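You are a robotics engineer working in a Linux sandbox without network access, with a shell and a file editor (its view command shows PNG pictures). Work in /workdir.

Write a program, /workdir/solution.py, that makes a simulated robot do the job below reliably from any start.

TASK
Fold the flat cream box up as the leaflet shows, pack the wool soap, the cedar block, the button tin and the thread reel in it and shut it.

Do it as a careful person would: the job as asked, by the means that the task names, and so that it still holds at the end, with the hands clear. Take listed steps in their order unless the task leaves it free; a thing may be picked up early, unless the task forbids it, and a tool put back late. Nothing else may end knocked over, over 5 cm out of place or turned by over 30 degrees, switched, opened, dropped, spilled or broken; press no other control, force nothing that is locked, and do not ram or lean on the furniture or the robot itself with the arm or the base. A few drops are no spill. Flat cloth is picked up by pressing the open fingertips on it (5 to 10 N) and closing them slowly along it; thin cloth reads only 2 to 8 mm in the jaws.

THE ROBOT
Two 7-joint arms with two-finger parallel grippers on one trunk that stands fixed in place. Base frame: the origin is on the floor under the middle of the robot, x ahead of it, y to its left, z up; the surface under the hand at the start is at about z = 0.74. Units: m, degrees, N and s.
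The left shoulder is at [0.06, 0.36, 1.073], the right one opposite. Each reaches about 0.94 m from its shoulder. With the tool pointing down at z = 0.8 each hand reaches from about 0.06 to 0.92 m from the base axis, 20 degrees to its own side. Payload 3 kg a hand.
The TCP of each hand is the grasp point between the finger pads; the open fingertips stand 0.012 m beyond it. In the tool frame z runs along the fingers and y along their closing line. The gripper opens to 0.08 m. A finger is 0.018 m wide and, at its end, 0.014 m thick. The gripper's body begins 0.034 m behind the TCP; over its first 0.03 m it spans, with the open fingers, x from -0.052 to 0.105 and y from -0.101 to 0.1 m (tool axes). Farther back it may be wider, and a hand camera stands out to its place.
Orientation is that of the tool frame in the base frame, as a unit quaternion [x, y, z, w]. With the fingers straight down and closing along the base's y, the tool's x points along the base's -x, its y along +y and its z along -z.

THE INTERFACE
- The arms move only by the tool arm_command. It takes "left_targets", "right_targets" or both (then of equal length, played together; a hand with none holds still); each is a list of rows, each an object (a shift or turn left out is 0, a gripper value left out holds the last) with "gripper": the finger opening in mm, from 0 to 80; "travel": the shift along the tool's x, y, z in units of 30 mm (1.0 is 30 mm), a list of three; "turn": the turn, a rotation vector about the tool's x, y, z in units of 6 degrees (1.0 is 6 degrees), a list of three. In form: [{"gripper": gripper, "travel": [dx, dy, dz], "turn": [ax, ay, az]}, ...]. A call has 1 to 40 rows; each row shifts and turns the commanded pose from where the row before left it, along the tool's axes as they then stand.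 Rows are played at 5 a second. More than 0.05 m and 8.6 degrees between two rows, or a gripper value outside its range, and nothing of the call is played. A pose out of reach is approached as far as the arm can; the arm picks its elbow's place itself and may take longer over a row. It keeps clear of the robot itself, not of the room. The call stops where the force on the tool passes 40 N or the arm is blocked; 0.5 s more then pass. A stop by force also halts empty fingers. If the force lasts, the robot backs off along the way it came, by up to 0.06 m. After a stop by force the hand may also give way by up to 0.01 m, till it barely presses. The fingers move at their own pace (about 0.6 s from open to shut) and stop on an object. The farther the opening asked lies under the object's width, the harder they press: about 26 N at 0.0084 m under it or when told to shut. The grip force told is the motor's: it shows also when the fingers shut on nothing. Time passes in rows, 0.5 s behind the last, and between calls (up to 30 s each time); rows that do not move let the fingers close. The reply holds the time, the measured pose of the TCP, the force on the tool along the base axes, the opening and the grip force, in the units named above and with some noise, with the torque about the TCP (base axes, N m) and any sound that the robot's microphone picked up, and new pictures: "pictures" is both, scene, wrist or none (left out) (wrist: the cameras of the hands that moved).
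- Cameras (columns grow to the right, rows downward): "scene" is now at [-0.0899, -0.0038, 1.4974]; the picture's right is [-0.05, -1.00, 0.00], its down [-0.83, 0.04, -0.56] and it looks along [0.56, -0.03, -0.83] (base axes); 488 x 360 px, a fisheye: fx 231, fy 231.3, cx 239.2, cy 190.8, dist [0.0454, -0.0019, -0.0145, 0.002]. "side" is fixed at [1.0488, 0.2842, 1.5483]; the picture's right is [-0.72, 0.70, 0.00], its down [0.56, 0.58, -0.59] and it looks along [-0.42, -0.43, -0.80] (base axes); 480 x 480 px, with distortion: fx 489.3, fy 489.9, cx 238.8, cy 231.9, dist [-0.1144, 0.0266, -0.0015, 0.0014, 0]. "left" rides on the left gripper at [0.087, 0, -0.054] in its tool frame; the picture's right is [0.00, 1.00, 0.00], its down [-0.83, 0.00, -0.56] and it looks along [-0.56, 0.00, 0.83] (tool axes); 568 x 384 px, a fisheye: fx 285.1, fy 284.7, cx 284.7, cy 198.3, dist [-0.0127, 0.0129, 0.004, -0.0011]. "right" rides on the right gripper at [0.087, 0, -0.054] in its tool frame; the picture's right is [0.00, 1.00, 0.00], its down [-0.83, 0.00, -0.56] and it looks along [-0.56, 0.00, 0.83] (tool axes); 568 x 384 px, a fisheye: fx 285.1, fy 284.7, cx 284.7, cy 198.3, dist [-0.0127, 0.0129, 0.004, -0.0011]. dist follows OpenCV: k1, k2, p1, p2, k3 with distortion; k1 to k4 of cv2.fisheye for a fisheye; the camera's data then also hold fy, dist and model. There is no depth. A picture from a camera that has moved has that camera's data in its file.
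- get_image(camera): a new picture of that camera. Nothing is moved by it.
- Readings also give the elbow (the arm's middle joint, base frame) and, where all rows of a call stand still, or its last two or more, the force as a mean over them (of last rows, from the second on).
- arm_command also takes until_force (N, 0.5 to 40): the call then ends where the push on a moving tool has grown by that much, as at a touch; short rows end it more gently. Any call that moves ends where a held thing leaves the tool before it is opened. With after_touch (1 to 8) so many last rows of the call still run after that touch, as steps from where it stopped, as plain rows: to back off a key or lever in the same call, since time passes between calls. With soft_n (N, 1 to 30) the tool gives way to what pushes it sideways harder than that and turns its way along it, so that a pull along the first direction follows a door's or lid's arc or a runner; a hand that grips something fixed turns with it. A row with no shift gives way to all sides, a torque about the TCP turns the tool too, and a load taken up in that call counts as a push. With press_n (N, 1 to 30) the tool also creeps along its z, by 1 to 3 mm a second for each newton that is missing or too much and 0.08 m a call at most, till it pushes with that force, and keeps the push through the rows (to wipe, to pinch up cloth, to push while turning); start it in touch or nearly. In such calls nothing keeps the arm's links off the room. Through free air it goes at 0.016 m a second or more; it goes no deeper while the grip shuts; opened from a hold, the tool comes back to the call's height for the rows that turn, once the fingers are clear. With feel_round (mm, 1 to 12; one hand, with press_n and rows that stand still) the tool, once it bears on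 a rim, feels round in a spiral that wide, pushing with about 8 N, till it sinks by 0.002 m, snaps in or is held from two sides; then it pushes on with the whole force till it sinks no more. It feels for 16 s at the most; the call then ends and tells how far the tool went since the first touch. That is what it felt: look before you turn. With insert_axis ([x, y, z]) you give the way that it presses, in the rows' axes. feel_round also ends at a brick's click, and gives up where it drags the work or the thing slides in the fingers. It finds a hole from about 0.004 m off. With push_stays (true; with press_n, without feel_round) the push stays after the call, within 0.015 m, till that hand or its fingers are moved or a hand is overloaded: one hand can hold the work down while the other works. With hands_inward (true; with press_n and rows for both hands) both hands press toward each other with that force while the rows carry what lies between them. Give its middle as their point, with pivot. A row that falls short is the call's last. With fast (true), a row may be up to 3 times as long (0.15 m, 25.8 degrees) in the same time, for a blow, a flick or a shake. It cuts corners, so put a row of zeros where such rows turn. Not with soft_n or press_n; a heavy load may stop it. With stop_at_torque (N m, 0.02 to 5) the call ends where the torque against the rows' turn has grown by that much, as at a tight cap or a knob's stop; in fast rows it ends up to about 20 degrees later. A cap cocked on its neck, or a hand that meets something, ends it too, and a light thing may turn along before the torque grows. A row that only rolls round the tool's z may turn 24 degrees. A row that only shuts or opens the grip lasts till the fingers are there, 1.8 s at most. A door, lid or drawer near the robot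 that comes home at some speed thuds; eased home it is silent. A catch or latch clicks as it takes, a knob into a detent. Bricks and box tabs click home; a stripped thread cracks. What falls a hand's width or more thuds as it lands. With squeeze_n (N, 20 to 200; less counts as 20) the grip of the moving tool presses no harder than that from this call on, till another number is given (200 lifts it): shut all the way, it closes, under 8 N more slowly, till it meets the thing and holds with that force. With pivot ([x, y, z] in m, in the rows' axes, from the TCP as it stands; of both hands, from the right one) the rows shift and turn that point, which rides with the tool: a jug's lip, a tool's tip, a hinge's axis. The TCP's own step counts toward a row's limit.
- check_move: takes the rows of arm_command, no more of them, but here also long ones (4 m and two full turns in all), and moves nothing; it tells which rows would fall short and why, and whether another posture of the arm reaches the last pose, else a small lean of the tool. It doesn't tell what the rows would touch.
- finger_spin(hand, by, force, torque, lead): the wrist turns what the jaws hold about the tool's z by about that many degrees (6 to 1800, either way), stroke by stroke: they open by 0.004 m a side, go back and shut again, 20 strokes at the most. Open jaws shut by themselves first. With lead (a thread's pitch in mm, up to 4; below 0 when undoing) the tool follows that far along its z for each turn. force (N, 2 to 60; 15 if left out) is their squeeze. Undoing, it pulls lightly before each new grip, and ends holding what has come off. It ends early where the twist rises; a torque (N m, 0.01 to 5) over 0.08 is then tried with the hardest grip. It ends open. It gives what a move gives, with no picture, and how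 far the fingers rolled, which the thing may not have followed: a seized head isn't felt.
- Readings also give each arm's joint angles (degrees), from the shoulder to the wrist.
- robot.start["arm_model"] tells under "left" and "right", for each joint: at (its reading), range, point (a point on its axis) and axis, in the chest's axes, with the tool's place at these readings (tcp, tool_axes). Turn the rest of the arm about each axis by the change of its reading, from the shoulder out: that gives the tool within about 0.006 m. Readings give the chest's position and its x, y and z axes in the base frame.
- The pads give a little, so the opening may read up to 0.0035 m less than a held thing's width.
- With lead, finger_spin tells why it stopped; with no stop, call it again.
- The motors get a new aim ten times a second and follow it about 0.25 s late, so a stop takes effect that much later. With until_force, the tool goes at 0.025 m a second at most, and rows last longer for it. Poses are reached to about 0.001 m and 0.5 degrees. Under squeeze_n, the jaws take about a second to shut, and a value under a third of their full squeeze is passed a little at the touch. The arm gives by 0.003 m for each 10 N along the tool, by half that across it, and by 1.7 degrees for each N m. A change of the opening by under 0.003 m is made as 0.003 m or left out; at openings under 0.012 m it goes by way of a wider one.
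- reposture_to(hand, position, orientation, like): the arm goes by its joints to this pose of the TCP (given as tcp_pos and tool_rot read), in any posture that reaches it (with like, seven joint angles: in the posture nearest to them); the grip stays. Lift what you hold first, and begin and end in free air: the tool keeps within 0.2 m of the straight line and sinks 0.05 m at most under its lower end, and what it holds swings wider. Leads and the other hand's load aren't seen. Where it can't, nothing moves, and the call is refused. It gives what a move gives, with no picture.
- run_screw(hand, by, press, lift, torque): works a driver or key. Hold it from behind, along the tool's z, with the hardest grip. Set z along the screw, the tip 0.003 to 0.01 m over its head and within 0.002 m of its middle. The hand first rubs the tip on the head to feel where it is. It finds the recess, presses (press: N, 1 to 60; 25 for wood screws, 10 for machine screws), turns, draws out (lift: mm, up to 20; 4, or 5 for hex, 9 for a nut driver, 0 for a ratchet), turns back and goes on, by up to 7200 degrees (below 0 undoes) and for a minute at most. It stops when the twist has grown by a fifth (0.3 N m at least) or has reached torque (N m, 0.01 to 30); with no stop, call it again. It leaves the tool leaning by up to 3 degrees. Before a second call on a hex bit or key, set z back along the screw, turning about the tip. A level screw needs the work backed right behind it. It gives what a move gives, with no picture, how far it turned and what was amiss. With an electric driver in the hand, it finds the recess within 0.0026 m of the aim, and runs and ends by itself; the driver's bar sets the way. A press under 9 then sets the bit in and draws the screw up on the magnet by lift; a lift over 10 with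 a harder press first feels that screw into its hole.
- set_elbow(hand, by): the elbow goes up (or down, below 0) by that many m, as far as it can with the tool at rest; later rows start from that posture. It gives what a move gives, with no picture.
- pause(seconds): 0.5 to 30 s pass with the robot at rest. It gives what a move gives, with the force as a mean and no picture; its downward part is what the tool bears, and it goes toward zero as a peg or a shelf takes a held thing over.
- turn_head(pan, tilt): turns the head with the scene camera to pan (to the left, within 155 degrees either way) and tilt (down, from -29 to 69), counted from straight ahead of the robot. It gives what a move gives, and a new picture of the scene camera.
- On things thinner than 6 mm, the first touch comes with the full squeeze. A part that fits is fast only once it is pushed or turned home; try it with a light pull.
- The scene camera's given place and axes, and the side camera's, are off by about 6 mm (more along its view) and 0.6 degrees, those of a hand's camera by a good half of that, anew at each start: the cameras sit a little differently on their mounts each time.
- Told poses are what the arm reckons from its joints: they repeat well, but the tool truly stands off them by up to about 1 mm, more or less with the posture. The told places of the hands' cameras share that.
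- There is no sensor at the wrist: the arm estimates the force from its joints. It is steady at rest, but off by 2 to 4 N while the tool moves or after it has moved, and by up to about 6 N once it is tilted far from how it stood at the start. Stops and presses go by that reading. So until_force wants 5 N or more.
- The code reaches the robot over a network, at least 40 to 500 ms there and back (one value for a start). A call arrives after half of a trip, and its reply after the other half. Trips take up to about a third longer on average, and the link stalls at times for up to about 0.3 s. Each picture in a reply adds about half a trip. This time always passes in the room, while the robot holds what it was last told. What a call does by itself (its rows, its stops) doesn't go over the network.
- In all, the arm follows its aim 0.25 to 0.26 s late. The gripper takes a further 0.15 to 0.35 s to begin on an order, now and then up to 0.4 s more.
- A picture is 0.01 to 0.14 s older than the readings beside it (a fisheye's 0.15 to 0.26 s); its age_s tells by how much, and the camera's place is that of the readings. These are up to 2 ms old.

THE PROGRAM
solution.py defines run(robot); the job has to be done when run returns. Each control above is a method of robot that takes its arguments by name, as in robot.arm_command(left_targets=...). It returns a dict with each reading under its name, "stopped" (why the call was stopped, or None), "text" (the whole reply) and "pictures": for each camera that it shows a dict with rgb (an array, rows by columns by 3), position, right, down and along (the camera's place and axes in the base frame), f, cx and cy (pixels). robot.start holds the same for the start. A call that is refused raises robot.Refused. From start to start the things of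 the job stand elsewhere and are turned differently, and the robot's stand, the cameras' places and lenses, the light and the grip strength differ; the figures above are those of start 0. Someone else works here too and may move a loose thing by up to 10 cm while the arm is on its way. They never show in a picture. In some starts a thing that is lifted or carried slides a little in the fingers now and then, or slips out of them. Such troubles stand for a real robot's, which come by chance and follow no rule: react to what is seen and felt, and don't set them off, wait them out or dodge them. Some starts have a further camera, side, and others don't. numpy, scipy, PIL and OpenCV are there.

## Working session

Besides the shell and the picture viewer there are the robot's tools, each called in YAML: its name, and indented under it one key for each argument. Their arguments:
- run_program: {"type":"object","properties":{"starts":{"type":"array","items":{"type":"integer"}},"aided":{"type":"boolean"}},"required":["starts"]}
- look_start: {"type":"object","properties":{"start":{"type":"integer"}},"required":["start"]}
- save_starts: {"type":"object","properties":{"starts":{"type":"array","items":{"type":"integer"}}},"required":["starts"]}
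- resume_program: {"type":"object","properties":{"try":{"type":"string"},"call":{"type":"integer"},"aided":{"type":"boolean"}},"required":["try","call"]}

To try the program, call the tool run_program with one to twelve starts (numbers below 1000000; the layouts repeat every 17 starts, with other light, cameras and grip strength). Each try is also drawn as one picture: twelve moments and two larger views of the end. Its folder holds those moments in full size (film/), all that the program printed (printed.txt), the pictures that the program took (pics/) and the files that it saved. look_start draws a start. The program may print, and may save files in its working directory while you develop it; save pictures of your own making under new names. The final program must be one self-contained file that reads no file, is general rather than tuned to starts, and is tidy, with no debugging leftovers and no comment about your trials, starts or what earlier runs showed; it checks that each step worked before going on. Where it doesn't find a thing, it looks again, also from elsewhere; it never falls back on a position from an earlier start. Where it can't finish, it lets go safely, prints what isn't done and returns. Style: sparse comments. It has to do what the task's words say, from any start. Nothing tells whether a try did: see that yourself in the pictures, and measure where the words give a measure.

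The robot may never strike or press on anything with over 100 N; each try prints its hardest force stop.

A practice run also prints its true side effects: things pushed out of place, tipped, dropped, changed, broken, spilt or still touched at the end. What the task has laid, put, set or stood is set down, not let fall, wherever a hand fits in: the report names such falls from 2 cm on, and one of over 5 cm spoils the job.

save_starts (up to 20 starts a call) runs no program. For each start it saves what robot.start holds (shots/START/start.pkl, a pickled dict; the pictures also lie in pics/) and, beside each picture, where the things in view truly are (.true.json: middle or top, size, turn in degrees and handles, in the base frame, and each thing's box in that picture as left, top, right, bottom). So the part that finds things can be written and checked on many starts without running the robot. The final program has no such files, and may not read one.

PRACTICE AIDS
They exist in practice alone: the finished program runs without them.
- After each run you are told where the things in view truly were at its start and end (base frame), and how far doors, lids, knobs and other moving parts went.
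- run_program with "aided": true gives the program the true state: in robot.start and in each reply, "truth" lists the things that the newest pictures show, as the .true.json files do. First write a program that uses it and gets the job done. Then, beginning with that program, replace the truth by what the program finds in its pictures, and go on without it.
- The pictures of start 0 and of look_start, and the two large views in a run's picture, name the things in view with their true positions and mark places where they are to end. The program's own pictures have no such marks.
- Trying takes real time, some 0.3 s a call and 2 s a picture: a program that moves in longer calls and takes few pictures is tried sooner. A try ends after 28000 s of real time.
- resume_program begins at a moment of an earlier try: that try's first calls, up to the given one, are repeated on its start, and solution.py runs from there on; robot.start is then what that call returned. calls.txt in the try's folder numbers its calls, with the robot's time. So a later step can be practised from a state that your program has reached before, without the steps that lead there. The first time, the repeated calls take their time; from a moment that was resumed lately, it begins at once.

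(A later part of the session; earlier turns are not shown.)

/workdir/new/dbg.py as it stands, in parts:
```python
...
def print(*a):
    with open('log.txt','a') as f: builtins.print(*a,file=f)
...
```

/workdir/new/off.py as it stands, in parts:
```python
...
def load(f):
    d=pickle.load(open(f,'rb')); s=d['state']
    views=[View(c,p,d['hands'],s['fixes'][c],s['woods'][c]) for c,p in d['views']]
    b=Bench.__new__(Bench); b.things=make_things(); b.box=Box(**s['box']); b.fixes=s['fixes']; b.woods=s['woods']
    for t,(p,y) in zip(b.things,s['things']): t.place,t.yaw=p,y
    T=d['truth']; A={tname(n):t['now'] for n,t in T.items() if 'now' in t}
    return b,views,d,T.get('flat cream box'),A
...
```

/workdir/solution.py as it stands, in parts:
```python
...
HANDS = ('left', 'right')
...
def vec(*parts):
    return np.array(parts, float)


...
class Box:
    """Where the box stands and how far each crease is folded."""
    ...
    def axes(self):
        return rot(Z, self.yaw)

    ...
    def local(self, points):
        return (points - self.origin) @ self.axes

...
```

```bash
cd /workdir/new && ls && cat bld && cat fin && cat sm && cat tr && cat ed.py && cat extra.py && cat mkstate.py
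```

```text
belief.py
bld
c1.py
c2.py
c3.py
c4.py
c5.py
chk_col.py
dbg.py
drop.tpl
ed.py
el
extra.plain
extra.py
fin
final_v1.py
final_v2.py
final_v3.py
final_v4.py
lg
mk
mkstate.py
o1.py
o10.py
o11.py
o12.py
o13.py
o14.py
o15.py
o16.py
o17.py
o2.py
o3.py
o4.py
o5.py
o6.py
o7.py
o8.py
o9.py
off.py
p0_math.py
p1_arms.py
p2_model.py
p3_eyes.py
p4_find.py
p5_bench.py
p6_move.py
p7_fold.py
p8_shut.py
packstates
r1.py
sm
t1.py
t2.py
t3.py
t4.py
tr
v3
vt.py
#!/usr/bin/env python3
# bld [last]  |  bld RUN CALL first [last]
import sys,glob,zlib,base64,os,py_compile
os.chdir('/workdir/new'); a=sys.argv[1:]
s=''.join(open(f).read() for f in sorted(glob.glob('p[0-9]_*.py'))+['dbg.py']+glob.glob('extra.py'))
if len(a)>=3:
    f=glob.glob(f'/workdir/runs/{a[0]}*/state_{a[1]}.pkl')[0]
    s+='SAVED=%r\ndef run(robot): drive(robot,STAGES,SAVED,%s,%r,%r)\n'%(base64.b64encode(zlib.compress(open(f,'rb').read())).decode(),a[1],a[2],a[3] if len(a)>3 else None)
else: s+='def run(robot): drive(robot,STAGES,last=%r)\n'%(a[0] if a else None)
open('../solution.py','w').write(s); py_compile.compile('../solution.py',doraise=True)
#!/usr/bin/env python3
import glob,os,ast,re,py_compile,collections
os.chdir('/workdir/new')
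s='\n\n\n'.join(open(f).read().strip('\n') for f in sorted(glob.glob('p[0-9]_*.py')))+'\n'
open('../solution.py','w').write(s); py_compile.compile('../solution.py',doraise=True)
t=ast.parse(s)
loads=collections.Counter(); defs=set()
for n in ast.walk(t):
    if isinstance(n,ast.Name):
        if isinstance(n.ctx,ast.Load): loads[n.id]+=1
        else: defs.add(n.id)
    elif isinstance(n,ast.Attribute):
        if isinstance(n.ctx,ast.Load): loads[n.attr]+=1
        else: defs.add(n.attr)
    elif isinstance(n,(ast.FunctionDef,ast.ClassDef)): defs.add(n.name)
    elif isinstance(n,(ast.Import,ast.ImportFrom)): defs|={a.asname or a.name for a in n.names}
print('unused:',[d for d in defs if not loads[d]])
for f in ast.walk(t):
    if isinstance(f,ast.FunctionDef):
        l={n.id for n in ast.walk(f) if isinstance(n,ast.Name) and isinstance(n.ctx,ast.Load)}
        st={n.id for n in ast.walk(f) if isinstance(n,ast.Name) and not isinstance(n.ctx,ast.Load)}|{a.arg for a in f.args.args}
        u=st-l-{'_','self'}
        if u: print(f.name,u)
print(len(s.splitlines()),'lines; longest',max(map(len,s.splitlines())),'; triple blanks',len(re.findall(r'\n\n\n\n',s)))
print([l for l in s.splitlines() if re.search(r'truth|open\(|pickle|imwrite|TODO|start \d',l)])
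#!/usr/bin/env python3
import sys,glob,os,re
n=int(sys.argv[1]) if len(sys.argv)>1 else 1
for d in sorted(sorted(glob.glob('/workdir/runs/*'),key=os.path.getmtime)[-n:]):
    print('===',d.split('/')[-1]); cur=[]; 
    if not os.path.exists(d+'/log.txt'): print(open(d+'/printed.txt').read()[-1500:]); continue
    L=open(d+'/log.txt').readlines(); key=lambda l:re.match(r'\s*look (\d+) ag=(\S+)',l); best={}
    for i,l in enumerate(L):
        if key(l): best[key(l)[1]]=max(best.get(key(l)[1],('',0)),(key(l)[2],i))
    for l in [l for i,l in enumerate(L) if not key(l) or best[key(l)[1]][1]==i]:
        l=l.strip()
        m=re.match(r'look (\d+) ag=(\S+) at \[.*?\] \S+(?: err \[(.*?)\] (\S+))?(.*)',l)
        if m:
            e=[float(x) for x in (m[3] or '0').split()]; s=re.sub(r' [RL][bf]e=-\S+','',m[5]); s=re.sub(r'(-?\d+)\((-?\d+)\)',lambda k:k[1] if abs(int(k[1])-int(k[2]))<4 else k[0],s); s=re.sub(r' (rim|inner)=\S+| flap=\d+\(8.\)| [RL]side=8[0-3]','',s)
            if float(m[2])<0.3: cur+=[m[1]+'?']*(cur[-1:]!=[m[1]+'?']); continue
            if float(m[2])<0.58: s+=' ag'+m[2]
            if max(map(abs,e))>2.6: s+=' ERR%s'%e
            if s and not re.fullmatch(r" back=[34].( flap=\S+)?",s): cur.append(m[1]+s)
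        elif l.startswith('carry'):
            m=re.match(r'carry (\d+) \w+ (\w+) (.)\w+ turn (\S+) tilt (\S+) lift (\S+) \d (.*) -> (.*) off (.*) err (.*)',l); 
            f=lambda s:','.join('%.0f'%float(x) for x in re.findall(r'-?\d+\.?\d*',s))
            cur.append(f'{m[1]} {m[2]} {m[3]}{m[4]}/{m[5]}/{m[6]} {f(m[7])} off {f(m[9])} e {f(m[10])}')
        elif l.startswith('##'): w=l.split(); print(' ',w[1],w[3],' '.join(w[7:]),'|','; '.join(cur)); cur=[]
        elif 'held thing' in l and l.startswith('STOP'): cur.append('H'+l.split()[1])
        elif l.endswith('as the arm can: row 1') or 'row 1 (row 1: the wrist' in l: cur.append('R'+l.split()[1])
        elif ': stopped in row' not in l: cur.append(l.replace('heard: ','').replace(' hand out of reach, approached as far as the arm can','').replace('the force on the tool passed its limit at','').split('(the read')[0][:130])
    print('  ','; '.join(cur[:24]+cur[24:][-4:]))
os.system('date +%T')
#!/bin/bash
d=$(ls -dt /workdir/runs/*/ | head -1); ./sm 1; sed -E 's/ o[0-9.]+ l[0-9]+ e-[0-9]+ j[^|]*/ /; s/<action//; s/ g[0-9]+//g' $d/trace.txt | grep -E "${1:-TIP}" | grep -v -E "ease_off|come_down" | head -${2:-16}
def sub(f,a,b):
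    import glob
    f=glob.glob('/workdir/new/'+f+'*.py')[0]
    s=open(f).read(); assert s.count(a)==1,(f,a,s.count(a)); open(f,'w').write(s.replace(a,b))
STAGES=[s for _,s in STEPS]
from off import *
def mkstate(run,call,lo,hi,guess,packed=True,angles={}):
    box0,fixes=calib(run)
    N=[x for x in picnums(run) if x[0]>0][1:]
    views,_=picviews(run,N[0][0],N[2][0],fixes)
    woods={v.camera:wood_tone(v,box0) for v in views}
    table=Table(views[0],box0,distance_from(paint(box0.corners()))<10)
    A={'right side':88,'left side':88,'right back ear':95,'left back ear':95,**TRAY,'right wing':95,'left wing':95,'flap':48,'back wall':36,**angles}
    box=Box((*guess[:2],box0.origin[2]),guess[2]).but(angles=A)
    views,_=picviews(run,lo,hi,fixes)
    b=Bench.__new__(Bench); b.things=make_things()
    best=None
    for g in scan_place(views,box):
        f=b.measure(views,g,{'back wall':(21,54)})
        a=agreement(views,f)
        if not best or a>best[0]: best=a,f
    f=b.measure(views,best[1],{'back wall':(21,54),'right side':(72,100),'left side':(72,100),'right back ear':(70,120),'left back ear':(70,120),'right wing':(75,110),'left wing':(75,110),'flap':(36,60)})
    print(best[0],agreement(views,f),f.origin,f.yaw,{k:round(v) for k,v in f.angles.items()})
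    model=pickle.load(open('/workdir/shots/0/start.pkl','rb'))['arm_model']
    d=dict(model=model,focus=None,fixes=fixes,woods=woods,box=vars(f),table={k:(np.minimum(v,255).astype(np.uint8) if k=='free' else v) for k,v in vars(table).items()},things=[(f.world(t.slot),f.yaw) for t in b.things],tips=[None]*4)
    d['focus']=40
    pickle.dump(d,open(f'/workdir/runs/{run}/state_{call}.pkl','wb'))
    return d
if __name__=='__main__':
    a=sys.argv; mkstate(a[1],int(a[2]),int(a[3]),int(a[4]),[float(x) for x in a[5:8]])
```

View /workdir/runs/158_start150/film.png

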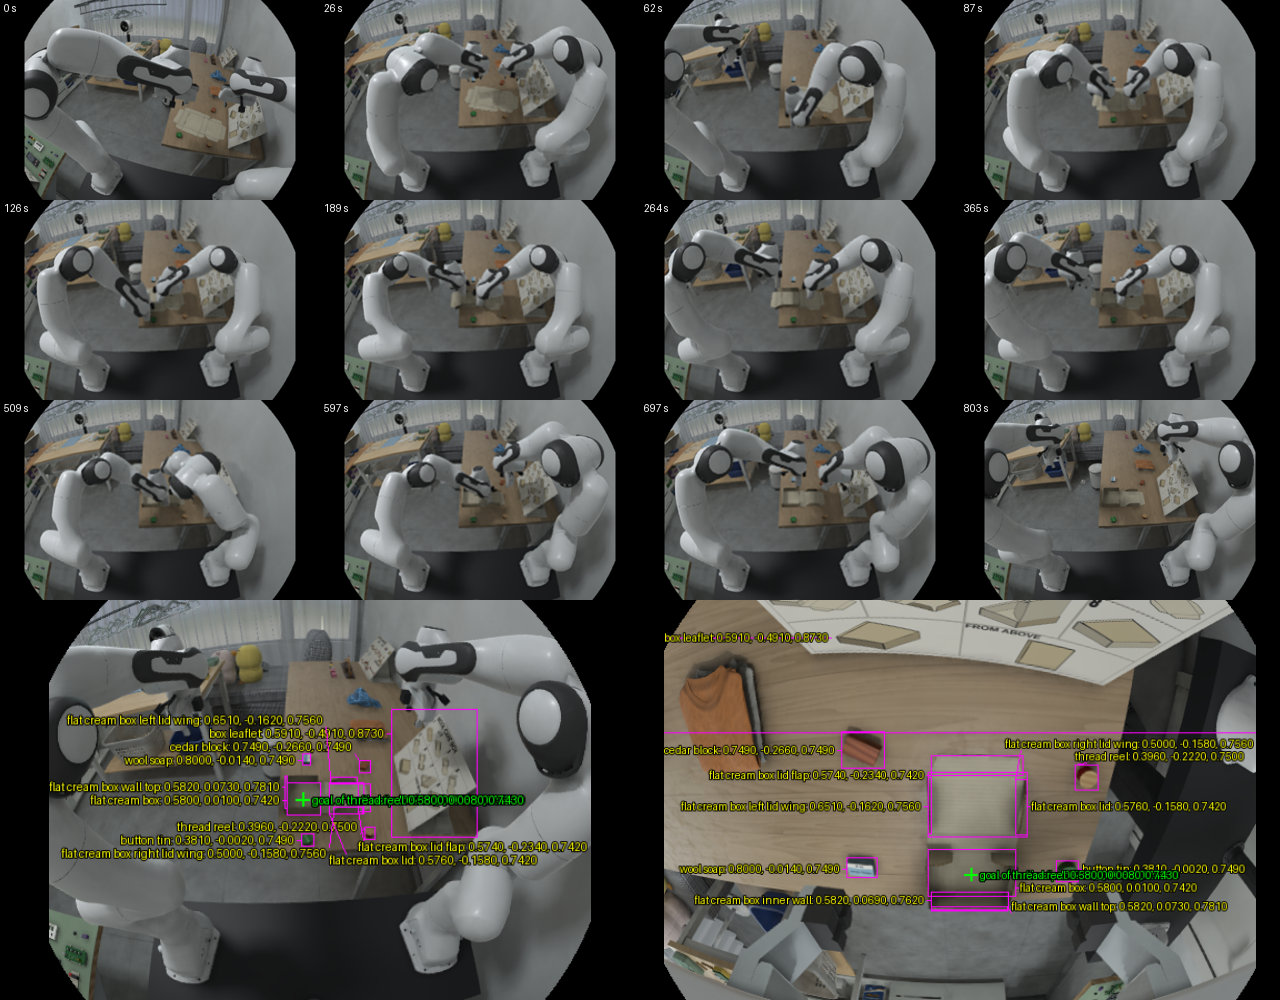

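```bash
cd /workdir/new && cat dbg.py && cat off.py && head -5 ../runs/158_start150/calls.txt | cut -c1-400 && grep -n -v "arm_command\|get_image\|pause" ../runs/158_start150/calls.txt | cut -c1-200 | head -70
```

```text
import pickle, builtins, time, traceback, base64, os
np.set_printoptions(precision=1, suppress=True, linewidth=200)
def print(*a):
    with open('log.txt','a') as f: builtins.print(*a,file=f)
class Spy:
    def __init__(s,r): s.r=r; s.start=r.start; s.Refused=r.Refused; s.n=0; s.T={}; s.clock=0; s.fresh={}
    def __getattr__(s,k):
        def f(**a):
            try: rep=getattr(s.r,k)(**a)
            except s.Refused as e: print('   REFUSED',s.n,k,str(e)[:150]); raise
            if k in ('reposture_to','set_elbow'): builtins.print(s.n+1,'%.0f'%rep['clock'],k,a['hand'],rep[a['hand']+'_elbow'],rep[a['hand']+'_joint angles'],file=open('trace.txt','a'))
            s.n+=1; s.clock=rep.get('clock',s.clock)
            if k!='get_image' and k!='check_move': s.fresh={}
            for t in rep.get('truth') or []:
                o=s.T.get(t['name'])
                if o and 'cream box' not in t['name'] and t['name'] not in ('wool soap','cedar block','button tin','thread reel') and np.linalg.norm(vec(*t['centre'])-o['centre'])>0.0025: print('   MOVED',s.n,t['name'],o['centre'],t['centre'])
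            if rep.get('stopped') and 'until_force' in a: builtins.print(s.n,'TOUCH',rep['stopped'][:140],file=open('trace.txt','a'))
            for t in rep.get('truth') or []: s.T[t['name']]=t; s.fresh[t['name']]=t
            if rep.get('stopped') and ('until_force' not in a or 'held' in rep['stopped']): print('   STOP',s.n,rep['stopped'][:110])
            for l in rep['text'].split('\n'):
                if 'out of reach' in l and k!='set_elbow' or l.startswith('heard'): print('   NOTE',s.n,l[:160])
            return rep
        return f
def short(n): return n.replace('right ','R').replace('left ','L').replace('front ear','fe').replace('back ear','be').replace(' wall','')
def tname(n): return n[15:].replace('lid wing','wing').replace('lid flap','flap').replace('wall top','rim')
def state(b):
    d=dict(model=b.arms.model,focus=b.focus,fixes=b.fixes,woods=b.woods,box=vars(b.box),table=b.table and {k:(np.minimum(v,255).astype(np.uint8) if k=='free' else v) for k,v in vars(b.table).items()},things=[(t.place,t.yaw) for t in b.things],tips=[t.tip and tuple(t.tip) for t in b.things])
    return d
def restore(b,d):
    b.fixes,b.woods=d['fixes'],d['woods']; b.box=Box(**d['box']); b.table=Table.__new__(Table); vars(b.table).update(d['table'])
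    for t,(p,y) in zip(b.things,d['things']): t.place,t.yaw=p,y
    for t,k in zip(b.things,d.get('tips',[])): t.tip=k and Tip(*k)
def mark(b,tag):
    print('##',tag,'call',b.robot.n,'t',b.robot.clock,*(['table near %.0f left %.0f foot %.0f'%(b.table.near,b.table.left,b.table.foot(600))] if tag=='survey' else [])); pickle.dump(state(b),open('state_%d.pkl'%b.robot.n,'wb'))
_look=Bench.look; _measure=Bench.measure
def measure(s,views,guess,creases):
    box=_measure(s,views,guess,creases); T=s.robot.fresh; t=T.get('flat cream box')
    pickle.dump(dict(views=[(v.camera,v.picture) for v in views],hands=[s.arms.pose(h)+(s.arms.opening(h),) for h in HANDS],state=state(s),creases=creases,truth=T),open('look_%03d.pkl'%s.robot.n,'wb'))
    msg='  look %d ag=%.2f at %s %.1f'%(s.robot.n,agreement(views,box,s.solids()),box.origin,box.yaw)
    A={tname(n):t['now'] for n,t in T.items() if 'now' in t}
    if t: msg+=' err %s %.1f'%(box.origin[:2]-1000*vec(*t['centre'][:2]),wrap(box.yaw-t['yaw']))
    for n,a in box.angles.items():
        if n in creases or abs(a-A.get(n,a))>3.5: msg+=' %s=%.0f'%(short(n),a)+('(%.0f)'%A[n] if n in A else '')
    print(msg); return box
Bench.measure=measure
_carry=carry
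def carry(bench,thing,goal,yaw,grasp,way):
    p=thing.place.copy(); _carry(bench,thing,goal,yaw,grasp,way); t=bench.robot.fresh.get(thing.name)
    print('  carry',bench.robot.n,thing.name,grasp.hand,'turn',grasp.turn,'tilt',grasp.tilt,'lift %.0f'%(way[0][0][2]-757),len(way),p[:2],'->',goal[:2],'off',(thing.place-goal)[:2],'err',t and ((thing.place-1000*vec(*t['centre']))[:2],round(wrap(thing.yaw-t['yaw'],180)*(not thing.round)),t['tilt']))
_inspect=Bench.inspect
def inspect(s,thing):
    _inspect(s,thing); t=s.robot.T.get(thing.name)
    print('  INSPECT',s.robot.n,thing.name,s.box.local(thing.place)[:2].round(),'%.0f'%wrap(thing.yaw-s.box.yaw,180),thing.tip and vec(*thing.tip).round(),t and 'e%s z%.0f tilt %d'%((thing.place-1000*vec(*t['centre']))[:2].round(),1000*t['centre'][2]-740,t['tilt']))
    pickle.dump(state(s),open('state_%d.pkl'%s.robot.n,'wb'))
Bench.inspect=inspect
_ft=Thing.fit_tipped
def ft(t,views,near,solids):
    r=_ft(t,views,near,solids); b=BENCH[0]
    pickle.dump(dict(views=[(v.camera,v.picture,v.hands) for v in views],state=state(b),near=near,name=t.name,truth=b.robot.T.get(t.name),r=r[:2]),open('tip_%03d.pkl'%b.robot.n,'wb')); return r
Thing.fit_tipped=ft

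def drive(robot,stages,saved=None,n=0,first=None,last=None):
    r=Spy(robot)
    if saved:
        import zlib
        d=pickle.loads(zlib.decompress(base64.b64decode(saved))); r.n=n; r.start=dict(r.pause(seconds=0.5),arm_model=d['model'])
    b=BENCH[0]=Bench(r)
    if saved: restore(b,d); b.focus=d['focus']
    names=[f.__name__ for f in stages]
    try:
        for f in stages[names.index(first) if first else 0:names.index(last)+1 if last else None]:
            f(b); mark(b,f.__name__)
        if not last: b.fly(IDLE); print('ALL DONE')
    except Exception: print(traceback.format_exc().split("\n")[-2], [f.name for f in traceback.extract_tb(__import__("sys").exc_info()[2])])
    return b
_play=Arms.play; SPLIT=[0]; BENCH=[None]; PICS=[None]
def trace(a,paths,tag=''):
    b=BENCH[0]; import sys; f=sys._getframe(2); names=[]
    while f and len(names)<2:
        if f.f_code.co_name not in ('go','both','play','glide','<dictcomp>','<listcomp>'): names.append(f.f_code.co_name)
        f=f.f_back
    s='%d %.0f %s '%(a.robot.n,a.robot.clock,'<'.join(names))
    for h in HANDS:
        p,R=a.pose(h); F=a.force(h)@b.box.axes
        if h in paths: s+=' %s%s lag%s F%s g%.0f'%(h[0].upper(),b.box.local(p+R[:,2]*12),a.lag(h)@b.box.axes,F.round(),a.opening(h))
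        elif np.linalg.norm(F)>8: s+=' %s F%s'%(h[0],F.round())
        if np.linalg.norm(F)>9 and p[2]>850: print('   AIRFORCE',a.robot.n,names,h,p,a.force(h),a.reply[h+'_elbow'])
    s+=' o%.1f'%max(np.degrees(np.linalg.norm(cv2.Rodrigues(a.pose(h)[1].T@a.aim[h][1])[0])) for h in paths)+' l%.0f e%.0f'%(1000*a.reply['left_elbow'][1],1000*a.reply['right_elbow'][1])
    s+=' j'+' '.join(str(np.round(a.reply[h+'_joint angles'][4:6]).astype(int)) for h in paths)
    if PICS[0]:
        for c in PICS[0]: a.robot.get_image(camera=c)
        T=a.robot.fresh; t=T.get('flat cream box')
        if t: s+=' | %s %.0f'%(b.box.local(1000*vec(*t['centre']))[:2],wrap(t['yaw']-b.box.yaw))
        s+=' '+' '.join('%s=%.0f'%(short(tname(n)),t['now']) for n,t in sorted(T.items()) if 'now' in t and abs(t['now']-b.box.angles[tname(n)])>2.5)
        A={tname(n):t['now'] for n,t in T.items() if 'now' in t}
        if A.get('lid',0)>40 and 'flap' in A and 'back wall' in A: s+=' TIP%s'%lid_point(A['back wall'],A['lid'],121,A['flap'],30.7)
    with open('trace.txt','a') as f: builtins.print(re.sub(r'\.(?=[ \]])','',re.sub(r'(?<=[ \[]) +','',s)).replace('-0 ','0 '),file=f)
def play(a,paths,carrying=False,jolted=False,**o):
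    n=max(map(len,paths.values())); k=SPLIT[0] if SPLIT[0] and 'until_force' not in o and min(p[-1][0][2] for p in paths.values())<830 else n
    paths={h:p+[p[-1][:2]]*(n-len(p)) for h,p in paths.items()}
    for i in range(0,n,k):
        try: r=_play(a,{h:p[i:i+k] for h,p in paths.items()},carrying,jolted,**o)
        finally: trace(a,paths)
    return r
Arms.play=play
_drag=drag
def drag(bench,thing):
    p=thing.place; h,s,e=plan_drag(bench,thing); _drag(bench,thing); print('  DRAG',bench.robot.n,h,p,e[0]-s[0],'->',thing.place,bench.robot.T[thing.name]['centre'])
import glob,pickle,sys
src=''.join(open(f).read() for f in sorted(glob.glob('/workdir/new/p[0-9]_*.py')))
exec(src)
np.set_printoptions(precision=1,suppress=True,linewidth=200)
def tname(n): return n[15:].replace('lid wing','wing').replace('lid flap','flap').replace('wall top','rim')
def load(f):
    d=pickle.load(open(f,'rb')); s=d['state']
    views=[View(c,p,d['hands'],s['fixes'][c],s['woods'][c]) for c,p in d['views']]
    b=Bench.__new__(Bench); b.things=make_things(); b.box=Box(**s['box']); b.fixes=s['fixes']; b.woods=s['woods']
    for t,(p,y) in zip(b.things,s['things']): t.place,t.yaw=p,y
    T=d['truth']; A={tname(n):t['now'] for n,t in T.items() if 'now' in t}
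    return b,views,d,T.get('flat cream box'),A
def draw(views,box,name,scale=2):
    from PIL import Image
    out=[]
    for v in views:
        im=cv2.resize(v.picture['rgb'],None,fx=scale,fy=scale,interpolation=cv2.INTER_CUBIC)
        o=Outline(v,box,3); ag=o.agreement()
        for p,a in zip(v.project(o.points),ag): cv2.circle(im,tuple(int(round((c+0.5)*scale-0.5)) for c in p),1,(0,255,0) if a>0.5 else (255,0,0),-1)
        out.append(im[:, 110*scale:460*scale])
    Image.fromarray(np.hstack(out)).save(name)
def picviews(run,lo,hi,fixes=None):
    import json
    from PIL import Image
    fixes=fixes or {c:np.zeros(6) for c in CAMERAS}; woods={c:np.zeros(3) for c in CAMERAS}; P=[]
    for f in sorted(glob.glob(f'/workdir/runs/{run}/pics/*.png')):
        n,c=f.split('/')[-1][:-4].split('_')
        if lo<=int(n)<=hi and c!='side':
            p=json.load(open(f[:-3]+'json')); p['rgb']=np.array(Image.open(f).convert('RGB')); P.append((int(n),c,p))
    def hand(p):
        R=vec(p['right'],p['down'],p['along']).T@vec((0,1,0),(-0.8264,0,-0.5631),CAMERA_AXIS); return 1000*vec(*p['position'])-R@CAMERA_PLACE,R,80
    return [View(c,p,[hand(min((q for q in P if q[1]==h),key=lambda q:abs(q[0]-n))[2]) for h in HANDS],fixes[c],woods[c]) for n,c,p in P],fixes
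def loadstate(f):
    s=pickle.load(open(f,'rb')); s=s.get('state',s)
    b=Bench.__new__(Bench); b.things=make_things(); b.box=Box(**s['box']); b.fixes=s['fixes']; b.woods=s['woods']
    b.table=Table.__new__(Table); vars(b.table).update(s['table']); b.arms=Arms.__new__(Arms)
    for t,(p,y) in zip(b.things,s['things']): t.place,t.yaw=p,y
    for t,k in zip(b.things,s.get('tips',[])): t.tip=k and Tip(*k)
    return b
def picnums(run): return [(int(f.split('/')[-1][:3]),f.split('_')[-1][:-4]) for f in sorted(glob.glob(f'/workdir/runs/{run}/pics/*.png'))]
def calib(run):
    N=[x for x in picnums(run) if x[0]>0][1:]
    k=3
    while k<13 and N[k][1]=='left' and N[k+1]==(N[k][0]+1,'right'): k+=2
    views,fixes=picviews(run,N[0][0],N[k-1][0]); box=None
    for guess in box_guesses(views[0],Box((620,-20,740),180),range(0,360,3)):
        for view in views[1:3]:
            b=fit_box([view],box_guesses(view,guess,[guess.yaw],40)[0],PLACE_DOUBT,WIDE_FIT)
            if box is None and agreement([view],b)>0.55: box=b
    for view in views[:3]: view.fix[:3]=view.told@(box.origin-box_guesses(view,box,[box.yaw],40)[0].origin)
    box=fit_box(views[:3],box,{**PLACE_DOUBT,**MOUNT_DOUBT},WIDE_FIT)
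    return fit_box(views,box,{'z':1.5,**PLACE_DOUBT,**MOUNT_DOUBT},WIDE_FIT),fixes
1 1.6 s arm_command
2 3.3 s arm_command
3 4.7 s arm_command
4 6.5 s reposture_to
5 7.8 s turn_head
4:4 6.5 s reposture_to
5:5 7.8 s turn_head
59:59 75.8 s reposture_to
69:69 92.8 s reposture_to
82:82 109.5 s reposture_to
156:156 262.4 s set_elbow
203:203 351.1 s reposture_to
265:265 448.2 s reposture_to
286:286 492.1 s reposture_to
311:311 544.6 s reposture_to
337:337 587.0 s reposture_to
363:363 628.4 s reposture_to
389:389 670.8 s reposture_to
409:409 701.6 s reposture_to
428:428 732.4 s reposture_to
448:448 763.6 s reposture_to
467:467 793.5 s reposture_to
474:474 800.9 s set_elbow
476:476 803.4 s set_elbow
```

```bash
cd /workdir/new && ./bld && sed -n 280,340p ../runs/158_start150/calls.txt | tr '\n' ';'
```

```text
280 484.7 s arm_command;281 485.5 s arm_command;282 487.4 s arm_command;283 488.5 s arm_command;284 489.6 s arm_command;285 490.7 s arm_command;286 492.1 s reposture_to;287 492.4 s get_image;288 492.6 s get_image;289 494.8 s arm_command;290 495.9 s arm_command;291 497.7 s arm_command;292 500.4 s arm_command;293 502.7 s arm_command;294 504.7 s arm_command;295 506.1 s arm_command;296 508.8 s arm_command;297 510.1 s arm_command;298 511.1 s arm_command;299 512.0 s arm_command;300 514.3 s arm_command;301 515.6 s arm_command;302 518.2 s arm_command;303 523.2 s arm_command;304 533.8 s pause;305 536.1 s arm_command;306 537.1 s arm_command;307 539.7 s arm_command;308 541.0 s arm_command;309 542.1 s arm_command;310 543.3 s arm_command;311 544.6 s reposture_to;312 544.7 s get_image;313 545.0 s get_image;314 547.5 s arm_command;315 548.7 s arm_command;316 549.8 s arm_command;317 552.5 s arm_command;318 554.8 s arm_command;319 556.5 s arm_command;320 558.0 s arm_command;321 559.4 s arm_command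;322 560.7 s arm_command;323 563.4 s arm_command;324 564.8 s arm_command;325 566.0 s arm_command;326 566.9 s arm_command;327 569.2 s arm_command;328 570.2 s arm_command;329 573.1 s arm_command;330 576.2 s arm_command;331 578.0 s arm_command;332 578.9 s arm_command;333 580.8 s arm_command;334 582.5 s arm_command;335 584.2 s arm_command;336 585.7 s arm_command;337 587.0 s reposture_to;338 587.1 s get_image;339 587.3 s get_image;340 589.3 s arm_command;
```

View /workdir/runs/158_start157/film.png

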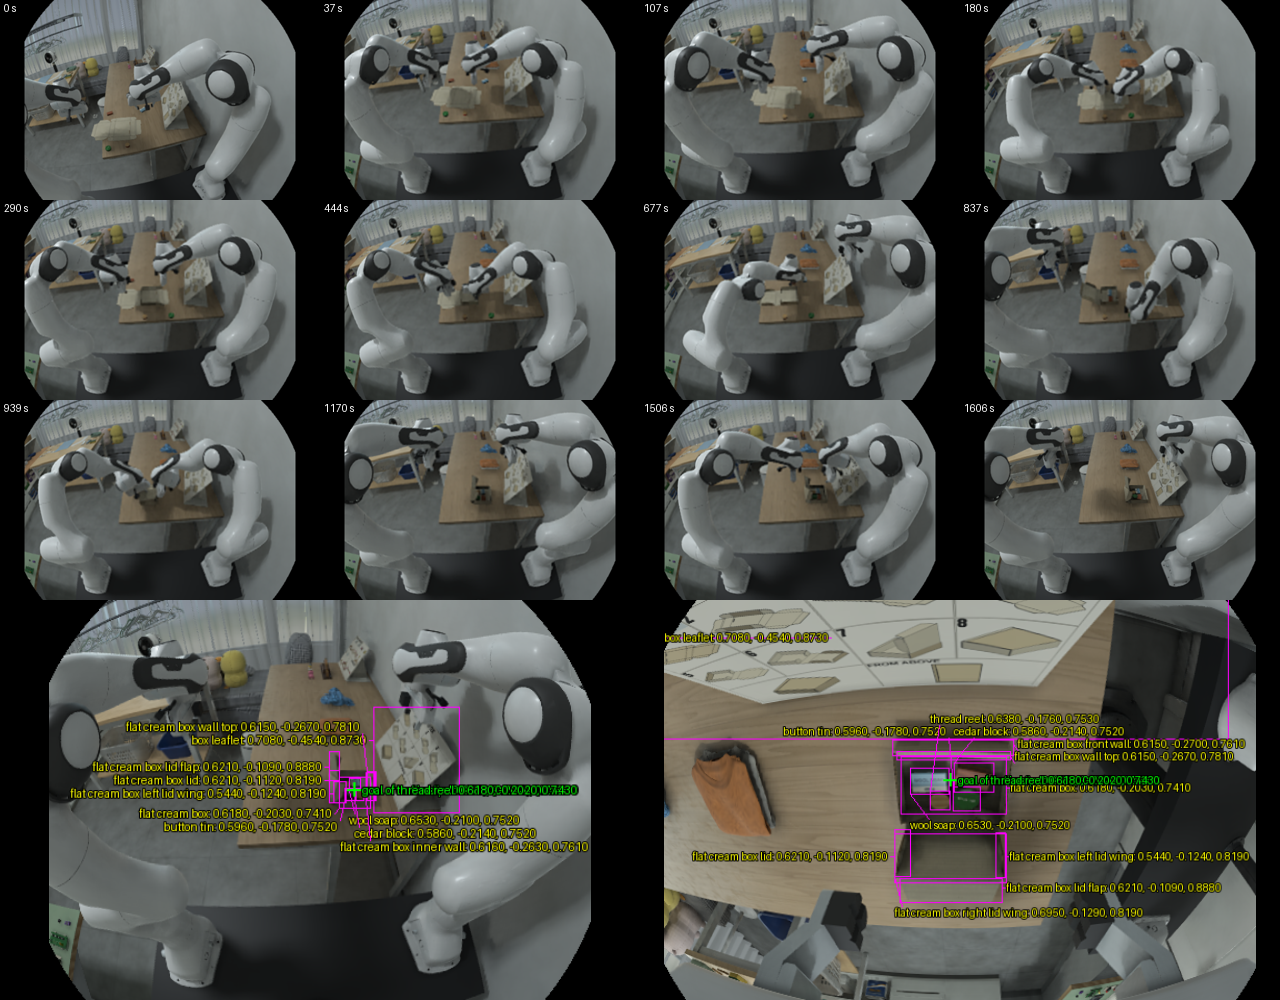

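```bash
cd /workdir/new && awk '$2>880' ../runs/158_start157/calls.txt | sed 's/ s arm_command//; s/ s get_image/ IMG/' | tr '\n' ';' | cut -c1-5000; ls ../runs/158_start157/pics | grep png | tail -50 | tr '\n' ' '
```

```text
532 881.2;533 883.5;534 884.9;535 885.0 IMG;536 885.1 IMG;537 887.3;538 888.6;539 890.4 s reposture_to;540 891.5 s turn_head;541 891.5 IMG;542 891.6 IMG;543 891.7 IMG;544 895.3;545 897.1;546 898.5;547 900.2 s reposture_to;548 900.2 IMG;549 900.3 IMG;550 902.6;551 903.6;552 904.7;553 905.9 s set_elbow;554 906.9;555 907.7;556 910.3;557 911.6;558 913.0;559 914.5;560 915.7;561 917.4;562 919.1;563 920.2;564 923.0;565 926.0;566 928.4;567 930.8;568 934.4;569 935.8;570 937.1;571 938.3;572 939.5;573 940.7;574 943.3;575 944.8;576 945.6;577 956.2 s pause;578 958.4;579 961.0;580 961.7;581 963.3;582 964.7;583 966.1;584 967.2;585 968.4;586 969.7 s reposture_to;587 969.8 IMG;588 969.9 IMG;589 1001.0;590 1002.7;591 1004.5;592 1006.2 s set_elbow;593 1007.9;594 1008.7;595 1011.3;596 1012.7;597 1014.2;598 1015.7;599 1016.9;600 1018.6;601 1021.4;602 1023.8;603 1026.2;604 1028.7;605 1032.3;606 1033.7;607 1035.1;608 1036.2;609 1037.4;610 1038.6;611 1041.2;612 1042.8;613 1043.5;614 1054.1 s pause;615 1056.1;616 1058.7;617 1059.5;618 1061.6;619 1063.2;620 1064.5;621 1065.8;622 1067.0;623 1068.6 s reposture_to;624 1068.7 IMG;625 1068.8 IMG;626 1099.8;627 1101.6;628 1102.6 s set_elbow;629 1103.6;630 1105.1 s set_elbow;631 1106.1;632 1106.9;633 1109.4;634 1110.8;635 1112.3;636 1113.6;637 1114.8;638 1116.5;639 1119.1;640 1121.5;641 1124.0;642 1126.0;643 1127.2;644 1128.0;645 1129.9;646 1131.1;647 1132.5;648 1133.6;649 1134.8;650 1135.8;651 1137.5 s reposture_to;652 1137.5 IMG;653 1137.7 IMG;654 1169.0;655 1170.2;656 1172.0 s reposture_to;657 1173.2 s turn_head;658 1173.3 IMG;659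 1173.4 IMG;660 1173.5 IMG;661 1177.7;662 1179.1;663 1180.4 s reposture_to;664 1180.5 IMG;665 1180.6 IMG;666 1211.6;667 1213.3;668 1214.4 s set_elbow;669 1215.5;670 1216.7 s set_elbow;671 1218.4;672 1219.2;673 1221.8;674 1223.1;675 1224.8;676 1226.3;677 1227.5;678 1229.2;679 1232.1;680 1234.5;681 1236.9;682 1240.0;683 1243.7;684 1245.0;685 1246.4;686 1247.6;687 1248.8;688 1249.9;689 1252.5;690 1254.1;691 1254.9;692 1265.4 s pause;693 1267.8;694 1270.4;695 1271.2;696 1273.0;697 1275.1;698 1277.3;699 1278.4;700 1279.6;701 1279.7 IMG;702 1279.8 IMG;703 1310.8;704 1311.8;705 1312.7;706 1313.6 s set_elbow;707 1314.6;708 1315.9 s set_elbow;709 1316.7;710 1319.3;711 1320.6;712 1322.0;713 1323.4;714 1324.5;715 1326.2;716 1329.0;717 1331.4;718 1333.8;719 1336.1;720 1339.7;721 1341.1;722 1342.5;723 1344.5;724 1345.6;725 1346.8;726 1349.4;727 1351.0;728 1351.7;729 1362.3 s pause;730 1364.7;731 1367.2;732 1368.0;733 1369.8;734 1371.4;735 1372.8;736 1373.9;737 1375.1;738 1376.6 s reposture_to;739 1376.7 IMG;740 1376.8 IMG;741 1407.8;742 1408.7;743 1409.8;744 1410.7 s set_elbow;745 1411.7;746 1413.0 s set_elbow;747 1414.0;748 1416.5;749 1417.9;750 1419.3;751 1420.6;752 1421.8;753 1423.5;754 1427.3;755 1429.7;756 1431.2;757 1432.4;758 1433.8;759 1436.4;760 1440.0;761 1441.4;762 1442.8;763 1444.0;764 1445.2;765 1446.5;766 1449.2;767 1450.7;768 1451.5;769 1462.1 s pause;770 1464.4;771 1467.0;772 1467.8;773 1469.4;774 1470.9;775 1472.3;776 1473.5;777 1474.7;778 1474.7 IMG;779 1474.8 IMG;780 1506.3;781 1507.3;782 1508.4;783 1509.3 s set_elbow;784 1510.2;785 1511.0;786 1513.1;787 1514.7;788 1515.5;789 1516.9;790 1518.7;791 1519.7;792 1520.7;793 1521.5;794 1522.2;795 1522.3 IMG;796 1522.4 IMG;797 1554.0;798 1555.3;799 1556.5;800 1558.2 s reposture_to;801 1559.3 s turn_head;802 1559.4 IMG;803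 1559.5 IMG;804 1559.6 IMG;805 1564.3;806 1565.8;807 1567.8;808 1567.8 IMG;809 1567.9 IMG;810 1598.7;811 1599.5;812 1601.2;813 1603.6;814 1605.7;
504_left.png 505_right.png 511_right.png 521_right.png 528_left.png 529_right.png 535_right.png 545_right.png 551_left.png 552_right.png 555_right.png 566_right.png 571_left.png 572_right.png 575_right.png 585_right.png 590_left.png 591_right.png 595_scene.png 596_scene.png 597_left.png 598_right.png 603_left.png 604_right.png 643_left.png 644_right.png 682_left.png 683_right.png 711_left.png 712_right.png 717_scene.png 718_scene.png 719_left.png 720_right.png 724_left.png 725_right.png 762_left.png 763_right.png 801_left.png 802_right.png 841_left.png 842_right.png 859_left.png 860_right.png 865_scene.png 866_scene.png 867_left.png 868_right.png 872_left.png 873_right.png 
```

```bash
cd /workdir/new && python3 -c "
from PIL import Image
d='../runs/158_start157/pics/'
rows=[['603_left','604_right'],['643_left','644_right'],['682_left','683_right']]
im=Image.new('RGB',(568*2,384*3))
for i,r in enumerate(rows):
    for j,n in enumerate(r): im.paste(Image.open(d+n+'.png'),(568*j,384*i))
im.save('/tmp/a.png')
"
```

```text
(no output)
```

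View /tmp/a.png

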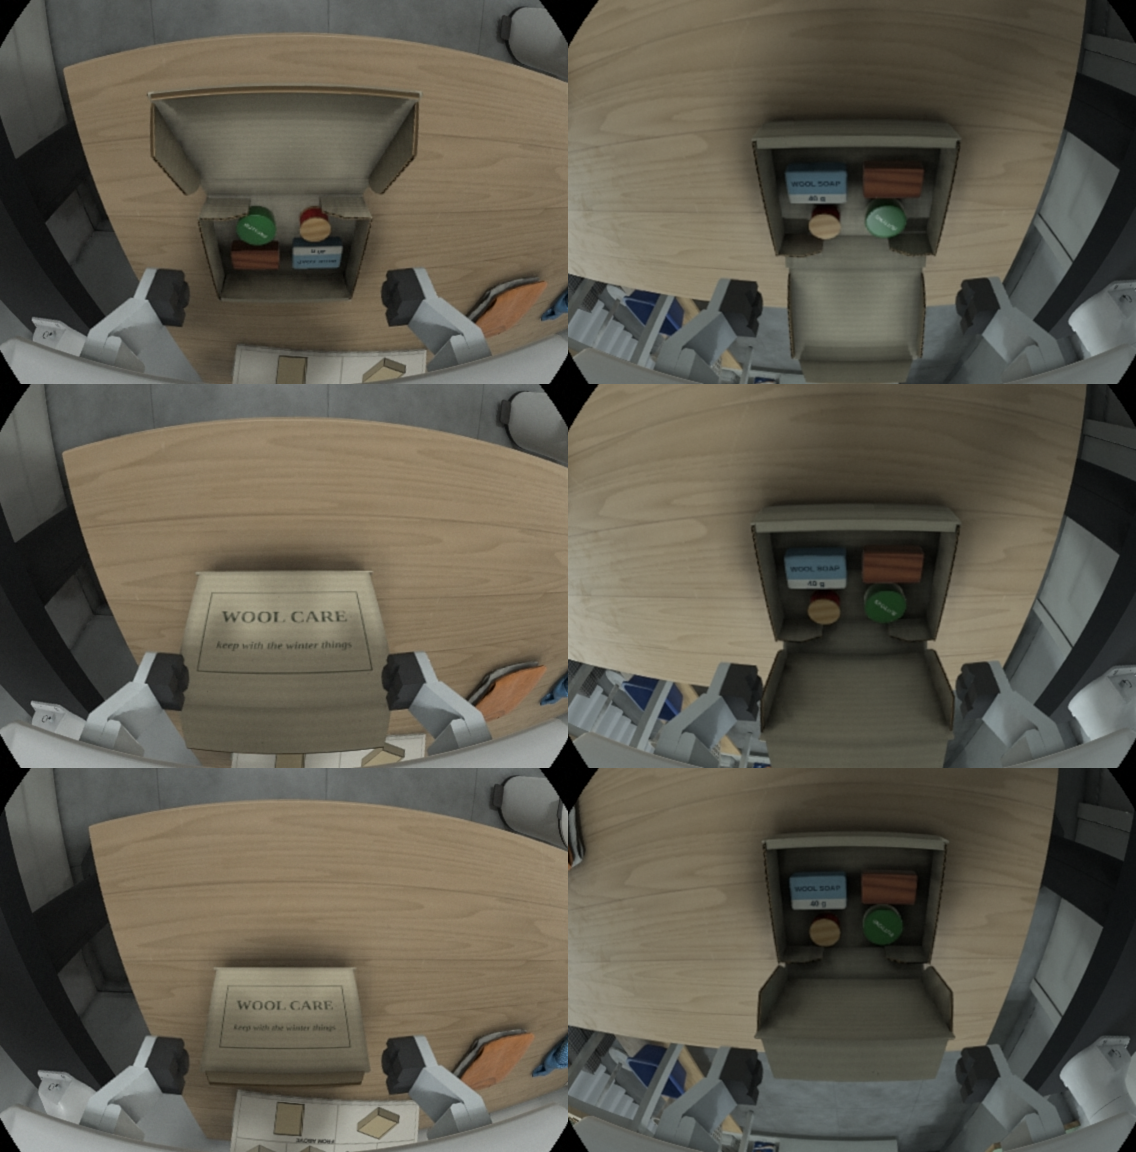

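```bash
cd /workdir/new && cat belief.py; cat ../runs/158_start157/pics/603_left.json | head -50 | tr -d '\n ' | cut -c1-900; echo; ls ../runs/158_start157/pics | grep png | head -30 | tr '\n' ' '; head -30 ../runs/158_start157/calls.txt | tr '\n' ';'; ls ../runs | grep "^14[89]\|^15[0-6]"; head -c 1500 ../runs/148_start135/solution.py
```

```text
from off import *
def belief(run,n):
    v,_=picviews(run,n,n+1); P=[]
    for x in v:
        p=x.picture; R=vec(p['right'],p['down'],p['along']).T@vec((0,1,0),(-0.8264,0,-0.5631),CAMERA_AXIS); P.append((1000*vec(*p['position'])-R@CAMERA_PLACE,R))
    y=unit((P[1][0]-P[0][0])*(1,1,0)); m=(P[0][0]+P[1][0])/2
    print(n,m-40*y,m+40*y,np.degrees(np.arctan2(-y[0],y[1])).round(1), [np.degrees(np.arctan2(-R[0,0],R[1,0])).round(1) for p,R in P])
for n in sys.argv[2:]: belief(sys.argv[1],int(n))
{"position":[0.6175,0.2555,0.9814],"right":[1.0,-0.0068,-0.0024],"down":[-0.0043,-0.8288,0.5596],"along":[-0.0058,-0.5596,-0.8288],"f":285.1,"cx":284.7,"cy":198.3,"fy":284.7,"dist":[-0.0127,0.0129,0.004,-0.0011],"model":"fisheye","age_s":0.21}

000_left.png 000_right.png 000_scene.png 000_side.png 006_scene.png 007_scene.png 008_left.png 009_right.png 014_left.png 015_right.png 024_left.png 025_right.png 029_left.png 030_right.png 037_left.png 038_right.png 044_left.png 045_right.png 050_right.png 062_right.png 070_left.png 083_left.png 089_left.png 101_left.png 110_left.png 111_right.png 120_left.png 121_right.png 131_left.png 132_right.png 1 1.6 s arm_command;2 3.1 s arm_command;3 4.5 s arm_command;4 6.2 s reposture_to;5 7.4 s turn_head;6 7.5 s get_image;7 7.6 s get_image;8 7.7 s get_image;9 13.8 s arm_command;10 15.5 s arm_command;11 16.9 s arm_command;12 16.9 s get_image;13 17.0 s get_image;14 18.6 s arm_command;15 20.4 s arm_command;16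 21.7 s arm_command;17 23.1 s arm_command;18 24.4 s arm_command;19 25.8 s arm_command;20 25.9 s get_image;21 26.0 s get_image;22 27.1 s arm_command;23 28.2 s arm_command;24 29.0 s arm_command;25 29.1 s get_image;26 29.1 s get_image;27 30.0 s arm_command;28 31.3 s arm_command;29 32.7 s arm_command;30 33.9 s arm_command;148_start135
149_start997
150_start135
151_start135
152_start135
153_start135
154_start135
155_start135
156_start135
"""Folds the flat mailer box, packs four things into it and shuts it.

Lengths are in mm and angles in degrees. A pose is (position, rotation matrix).
The box frame lies under the middle of the box's floor, with y toward the lid.
"""
import collections
import contextlib
import functools
import itertools
import re

import cv2
import numpy as np
from scipy.optimize import differential_evolution
from scipy.spatial.transform import Rotation

X, Y, Z = np.eye(3)
HANDS = ('left', 'right')
OUTWARD = {'left': Y, 'right': -Y}


class Failed(Exception):
    """A step did not work; it may be tried again."""


class OutOfReach(Failed):
    pass


class Lost(Exception):
    """A thing is nowhere to be seen, so the job cannot be finished."""


@contextlib.contextmanager
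def supposing(owner, **values):
    before = {name: getattr(owner, name) for name in values}
    vars(owner).update(values)
    try:
        yield
    finally:
        vars(owner).update(before)


def vec(*parts):
    return np.array(parts, float)


def unit(v):
    return np.asarray(v, float) / np.linalg.norm(v)


def cs(deg):
    return vec(np.cos(np.radians(deg)), np.sin(np.radians(deg)))


def wrap(deg, period=360):
    return (deg + period / 2) % period - period / 2


def rot(axis, deg):
    return cv2.Rodrigues(unit(axis) * np.radians(deg))[0]


def lean(toward, deg):
    return rot(np.cross(Z, toward), deg)


def upright(camera):
    """Tool axes with the fingers down and the hand's camera on the given side."""
    r
```

```bash
cd /workdir/new && python3 belief.py 158_start157 528 551 571 590 603 643 682 711; cat > probe.tpl <<'EOF'
def run(robot):
    T={}
    for c in ('scene','left','right'):
        r=robot.get_image(camera=c)
        for t in r.get('truth') or []: T[t['name']]=t
    r=robot.pause(seconds=0.5)
    np.set_printoptions(precision=1,suppress=True,linewidth=200)
    t=T.get('flat cream box')
    box=Box(vec(*t['centre'][:2],0.74)*1000,t['yaw']) if t else Box((0,0,740),0)
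    print('box',box.origin,box.yaw)
    for h in HANDS:
        p,R=1000*vec(*r[h+'_tcp_pos']),Rotation.from_quat(r[h+'_tool_rot']).as_matrix()
        print(h,'tip',box.local(p+12*R[:,2]),'z',(box.axes.T@R[:,2]).round(2).tolist(),'F',vec(*r[h+'_force'])@box.axes,'g',r[h+'_opening'],r[h+'_joint angles'],r[h+'_elbow'])
    print({n[15:]:t['now'] for n,t in T.items() if 'now' in t})
EOF
cat p0*.py p1*.py p2*.py probe.tpl > ../solution.py; python3 -c "
import pickle; m=pickle.load(open('/workdir/shots/0/start.pkl','rb'))['arm_model']
for k,v in m['right'].items(): print(k,v)"
```

```text
528 [615.7 109.3 926.8] [615.   29.3 926.8] 179.4 [np.float64(-0.3), np.float64(179.6)]
551 [616.3 108.4 927.1] [615.7  28.4 927.1] 179.6 [np.float64(-0.3), np.float64(179.4)]
571 [615.7 109.8 926.5] [615.3  29.8 926.5] 179.7 [np.float64(-0.3), np.float64(179.5)]
590 [616.  109.8 926.8] [615.4  29.8 926.8] 179.6 [np.float64(-0.2), np.float64(179.6)]
603 [616.3 110.1 926.7] [615.8  30.1 926.7] 179.6 [np.float64(-0.4), np.float64(179.6)]
643 [617.  110.2 926.1] [616.5  30.2 926.1] 179.6 [np.float64(-0.3), np.float64(179.7)]
682 [616.8 108.8 975.4] [615.9  28.8 975.4] 179.4 [np.float64(-0.0), np.float64(179.8)]
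711 [618.   64.4 969.6] [617.5 -15.6 969.6] 179.6 [np.float64(-0.2), np.float64(179.6)]
at [5.24, -15.75, 4.75, 151.3, 1.81, 44.42, 8.6]
range [[-164.0, 164.0], [-99.0, 99.0], [-164.0, 164.0], [6.0, 174.0], [-164.0, 164.0], [-33.0, 179.0], [-209.0, 119.0]]
point [[0.06, -0.36, 0.0], [0.06, -0.36, 0.0], [-0.0254, -0.3678, 0.3041], [0.0528, -0.3538, 0.3265], [0.3764, -0.3028, 0.1098], [0.3764, -0.3028, 0.1098], [0.4634, -0.2897, 0.0028]]
axis [[0.0, 0.0, 1.0], [-0.0914, 0.9958, 0.0], [-0.2702, -0.0248, 0.9625], [-0.1704, 0.9851, -0.0225], [0.6921, 0.1035, -0.7144], [-0.1481, 0.989, -0.0003], [-0.0001, -0.0003, -1.0]]
slides [False, False, False, False, False, False, False]
tcp [0.4634, -0.2898, -0.0972]
tool_axes [[-1.0, 0.0015, 0.0001], [0.0015, 1.0, -0.0003], [-0.0001, -0.0003, -1.0]]
```

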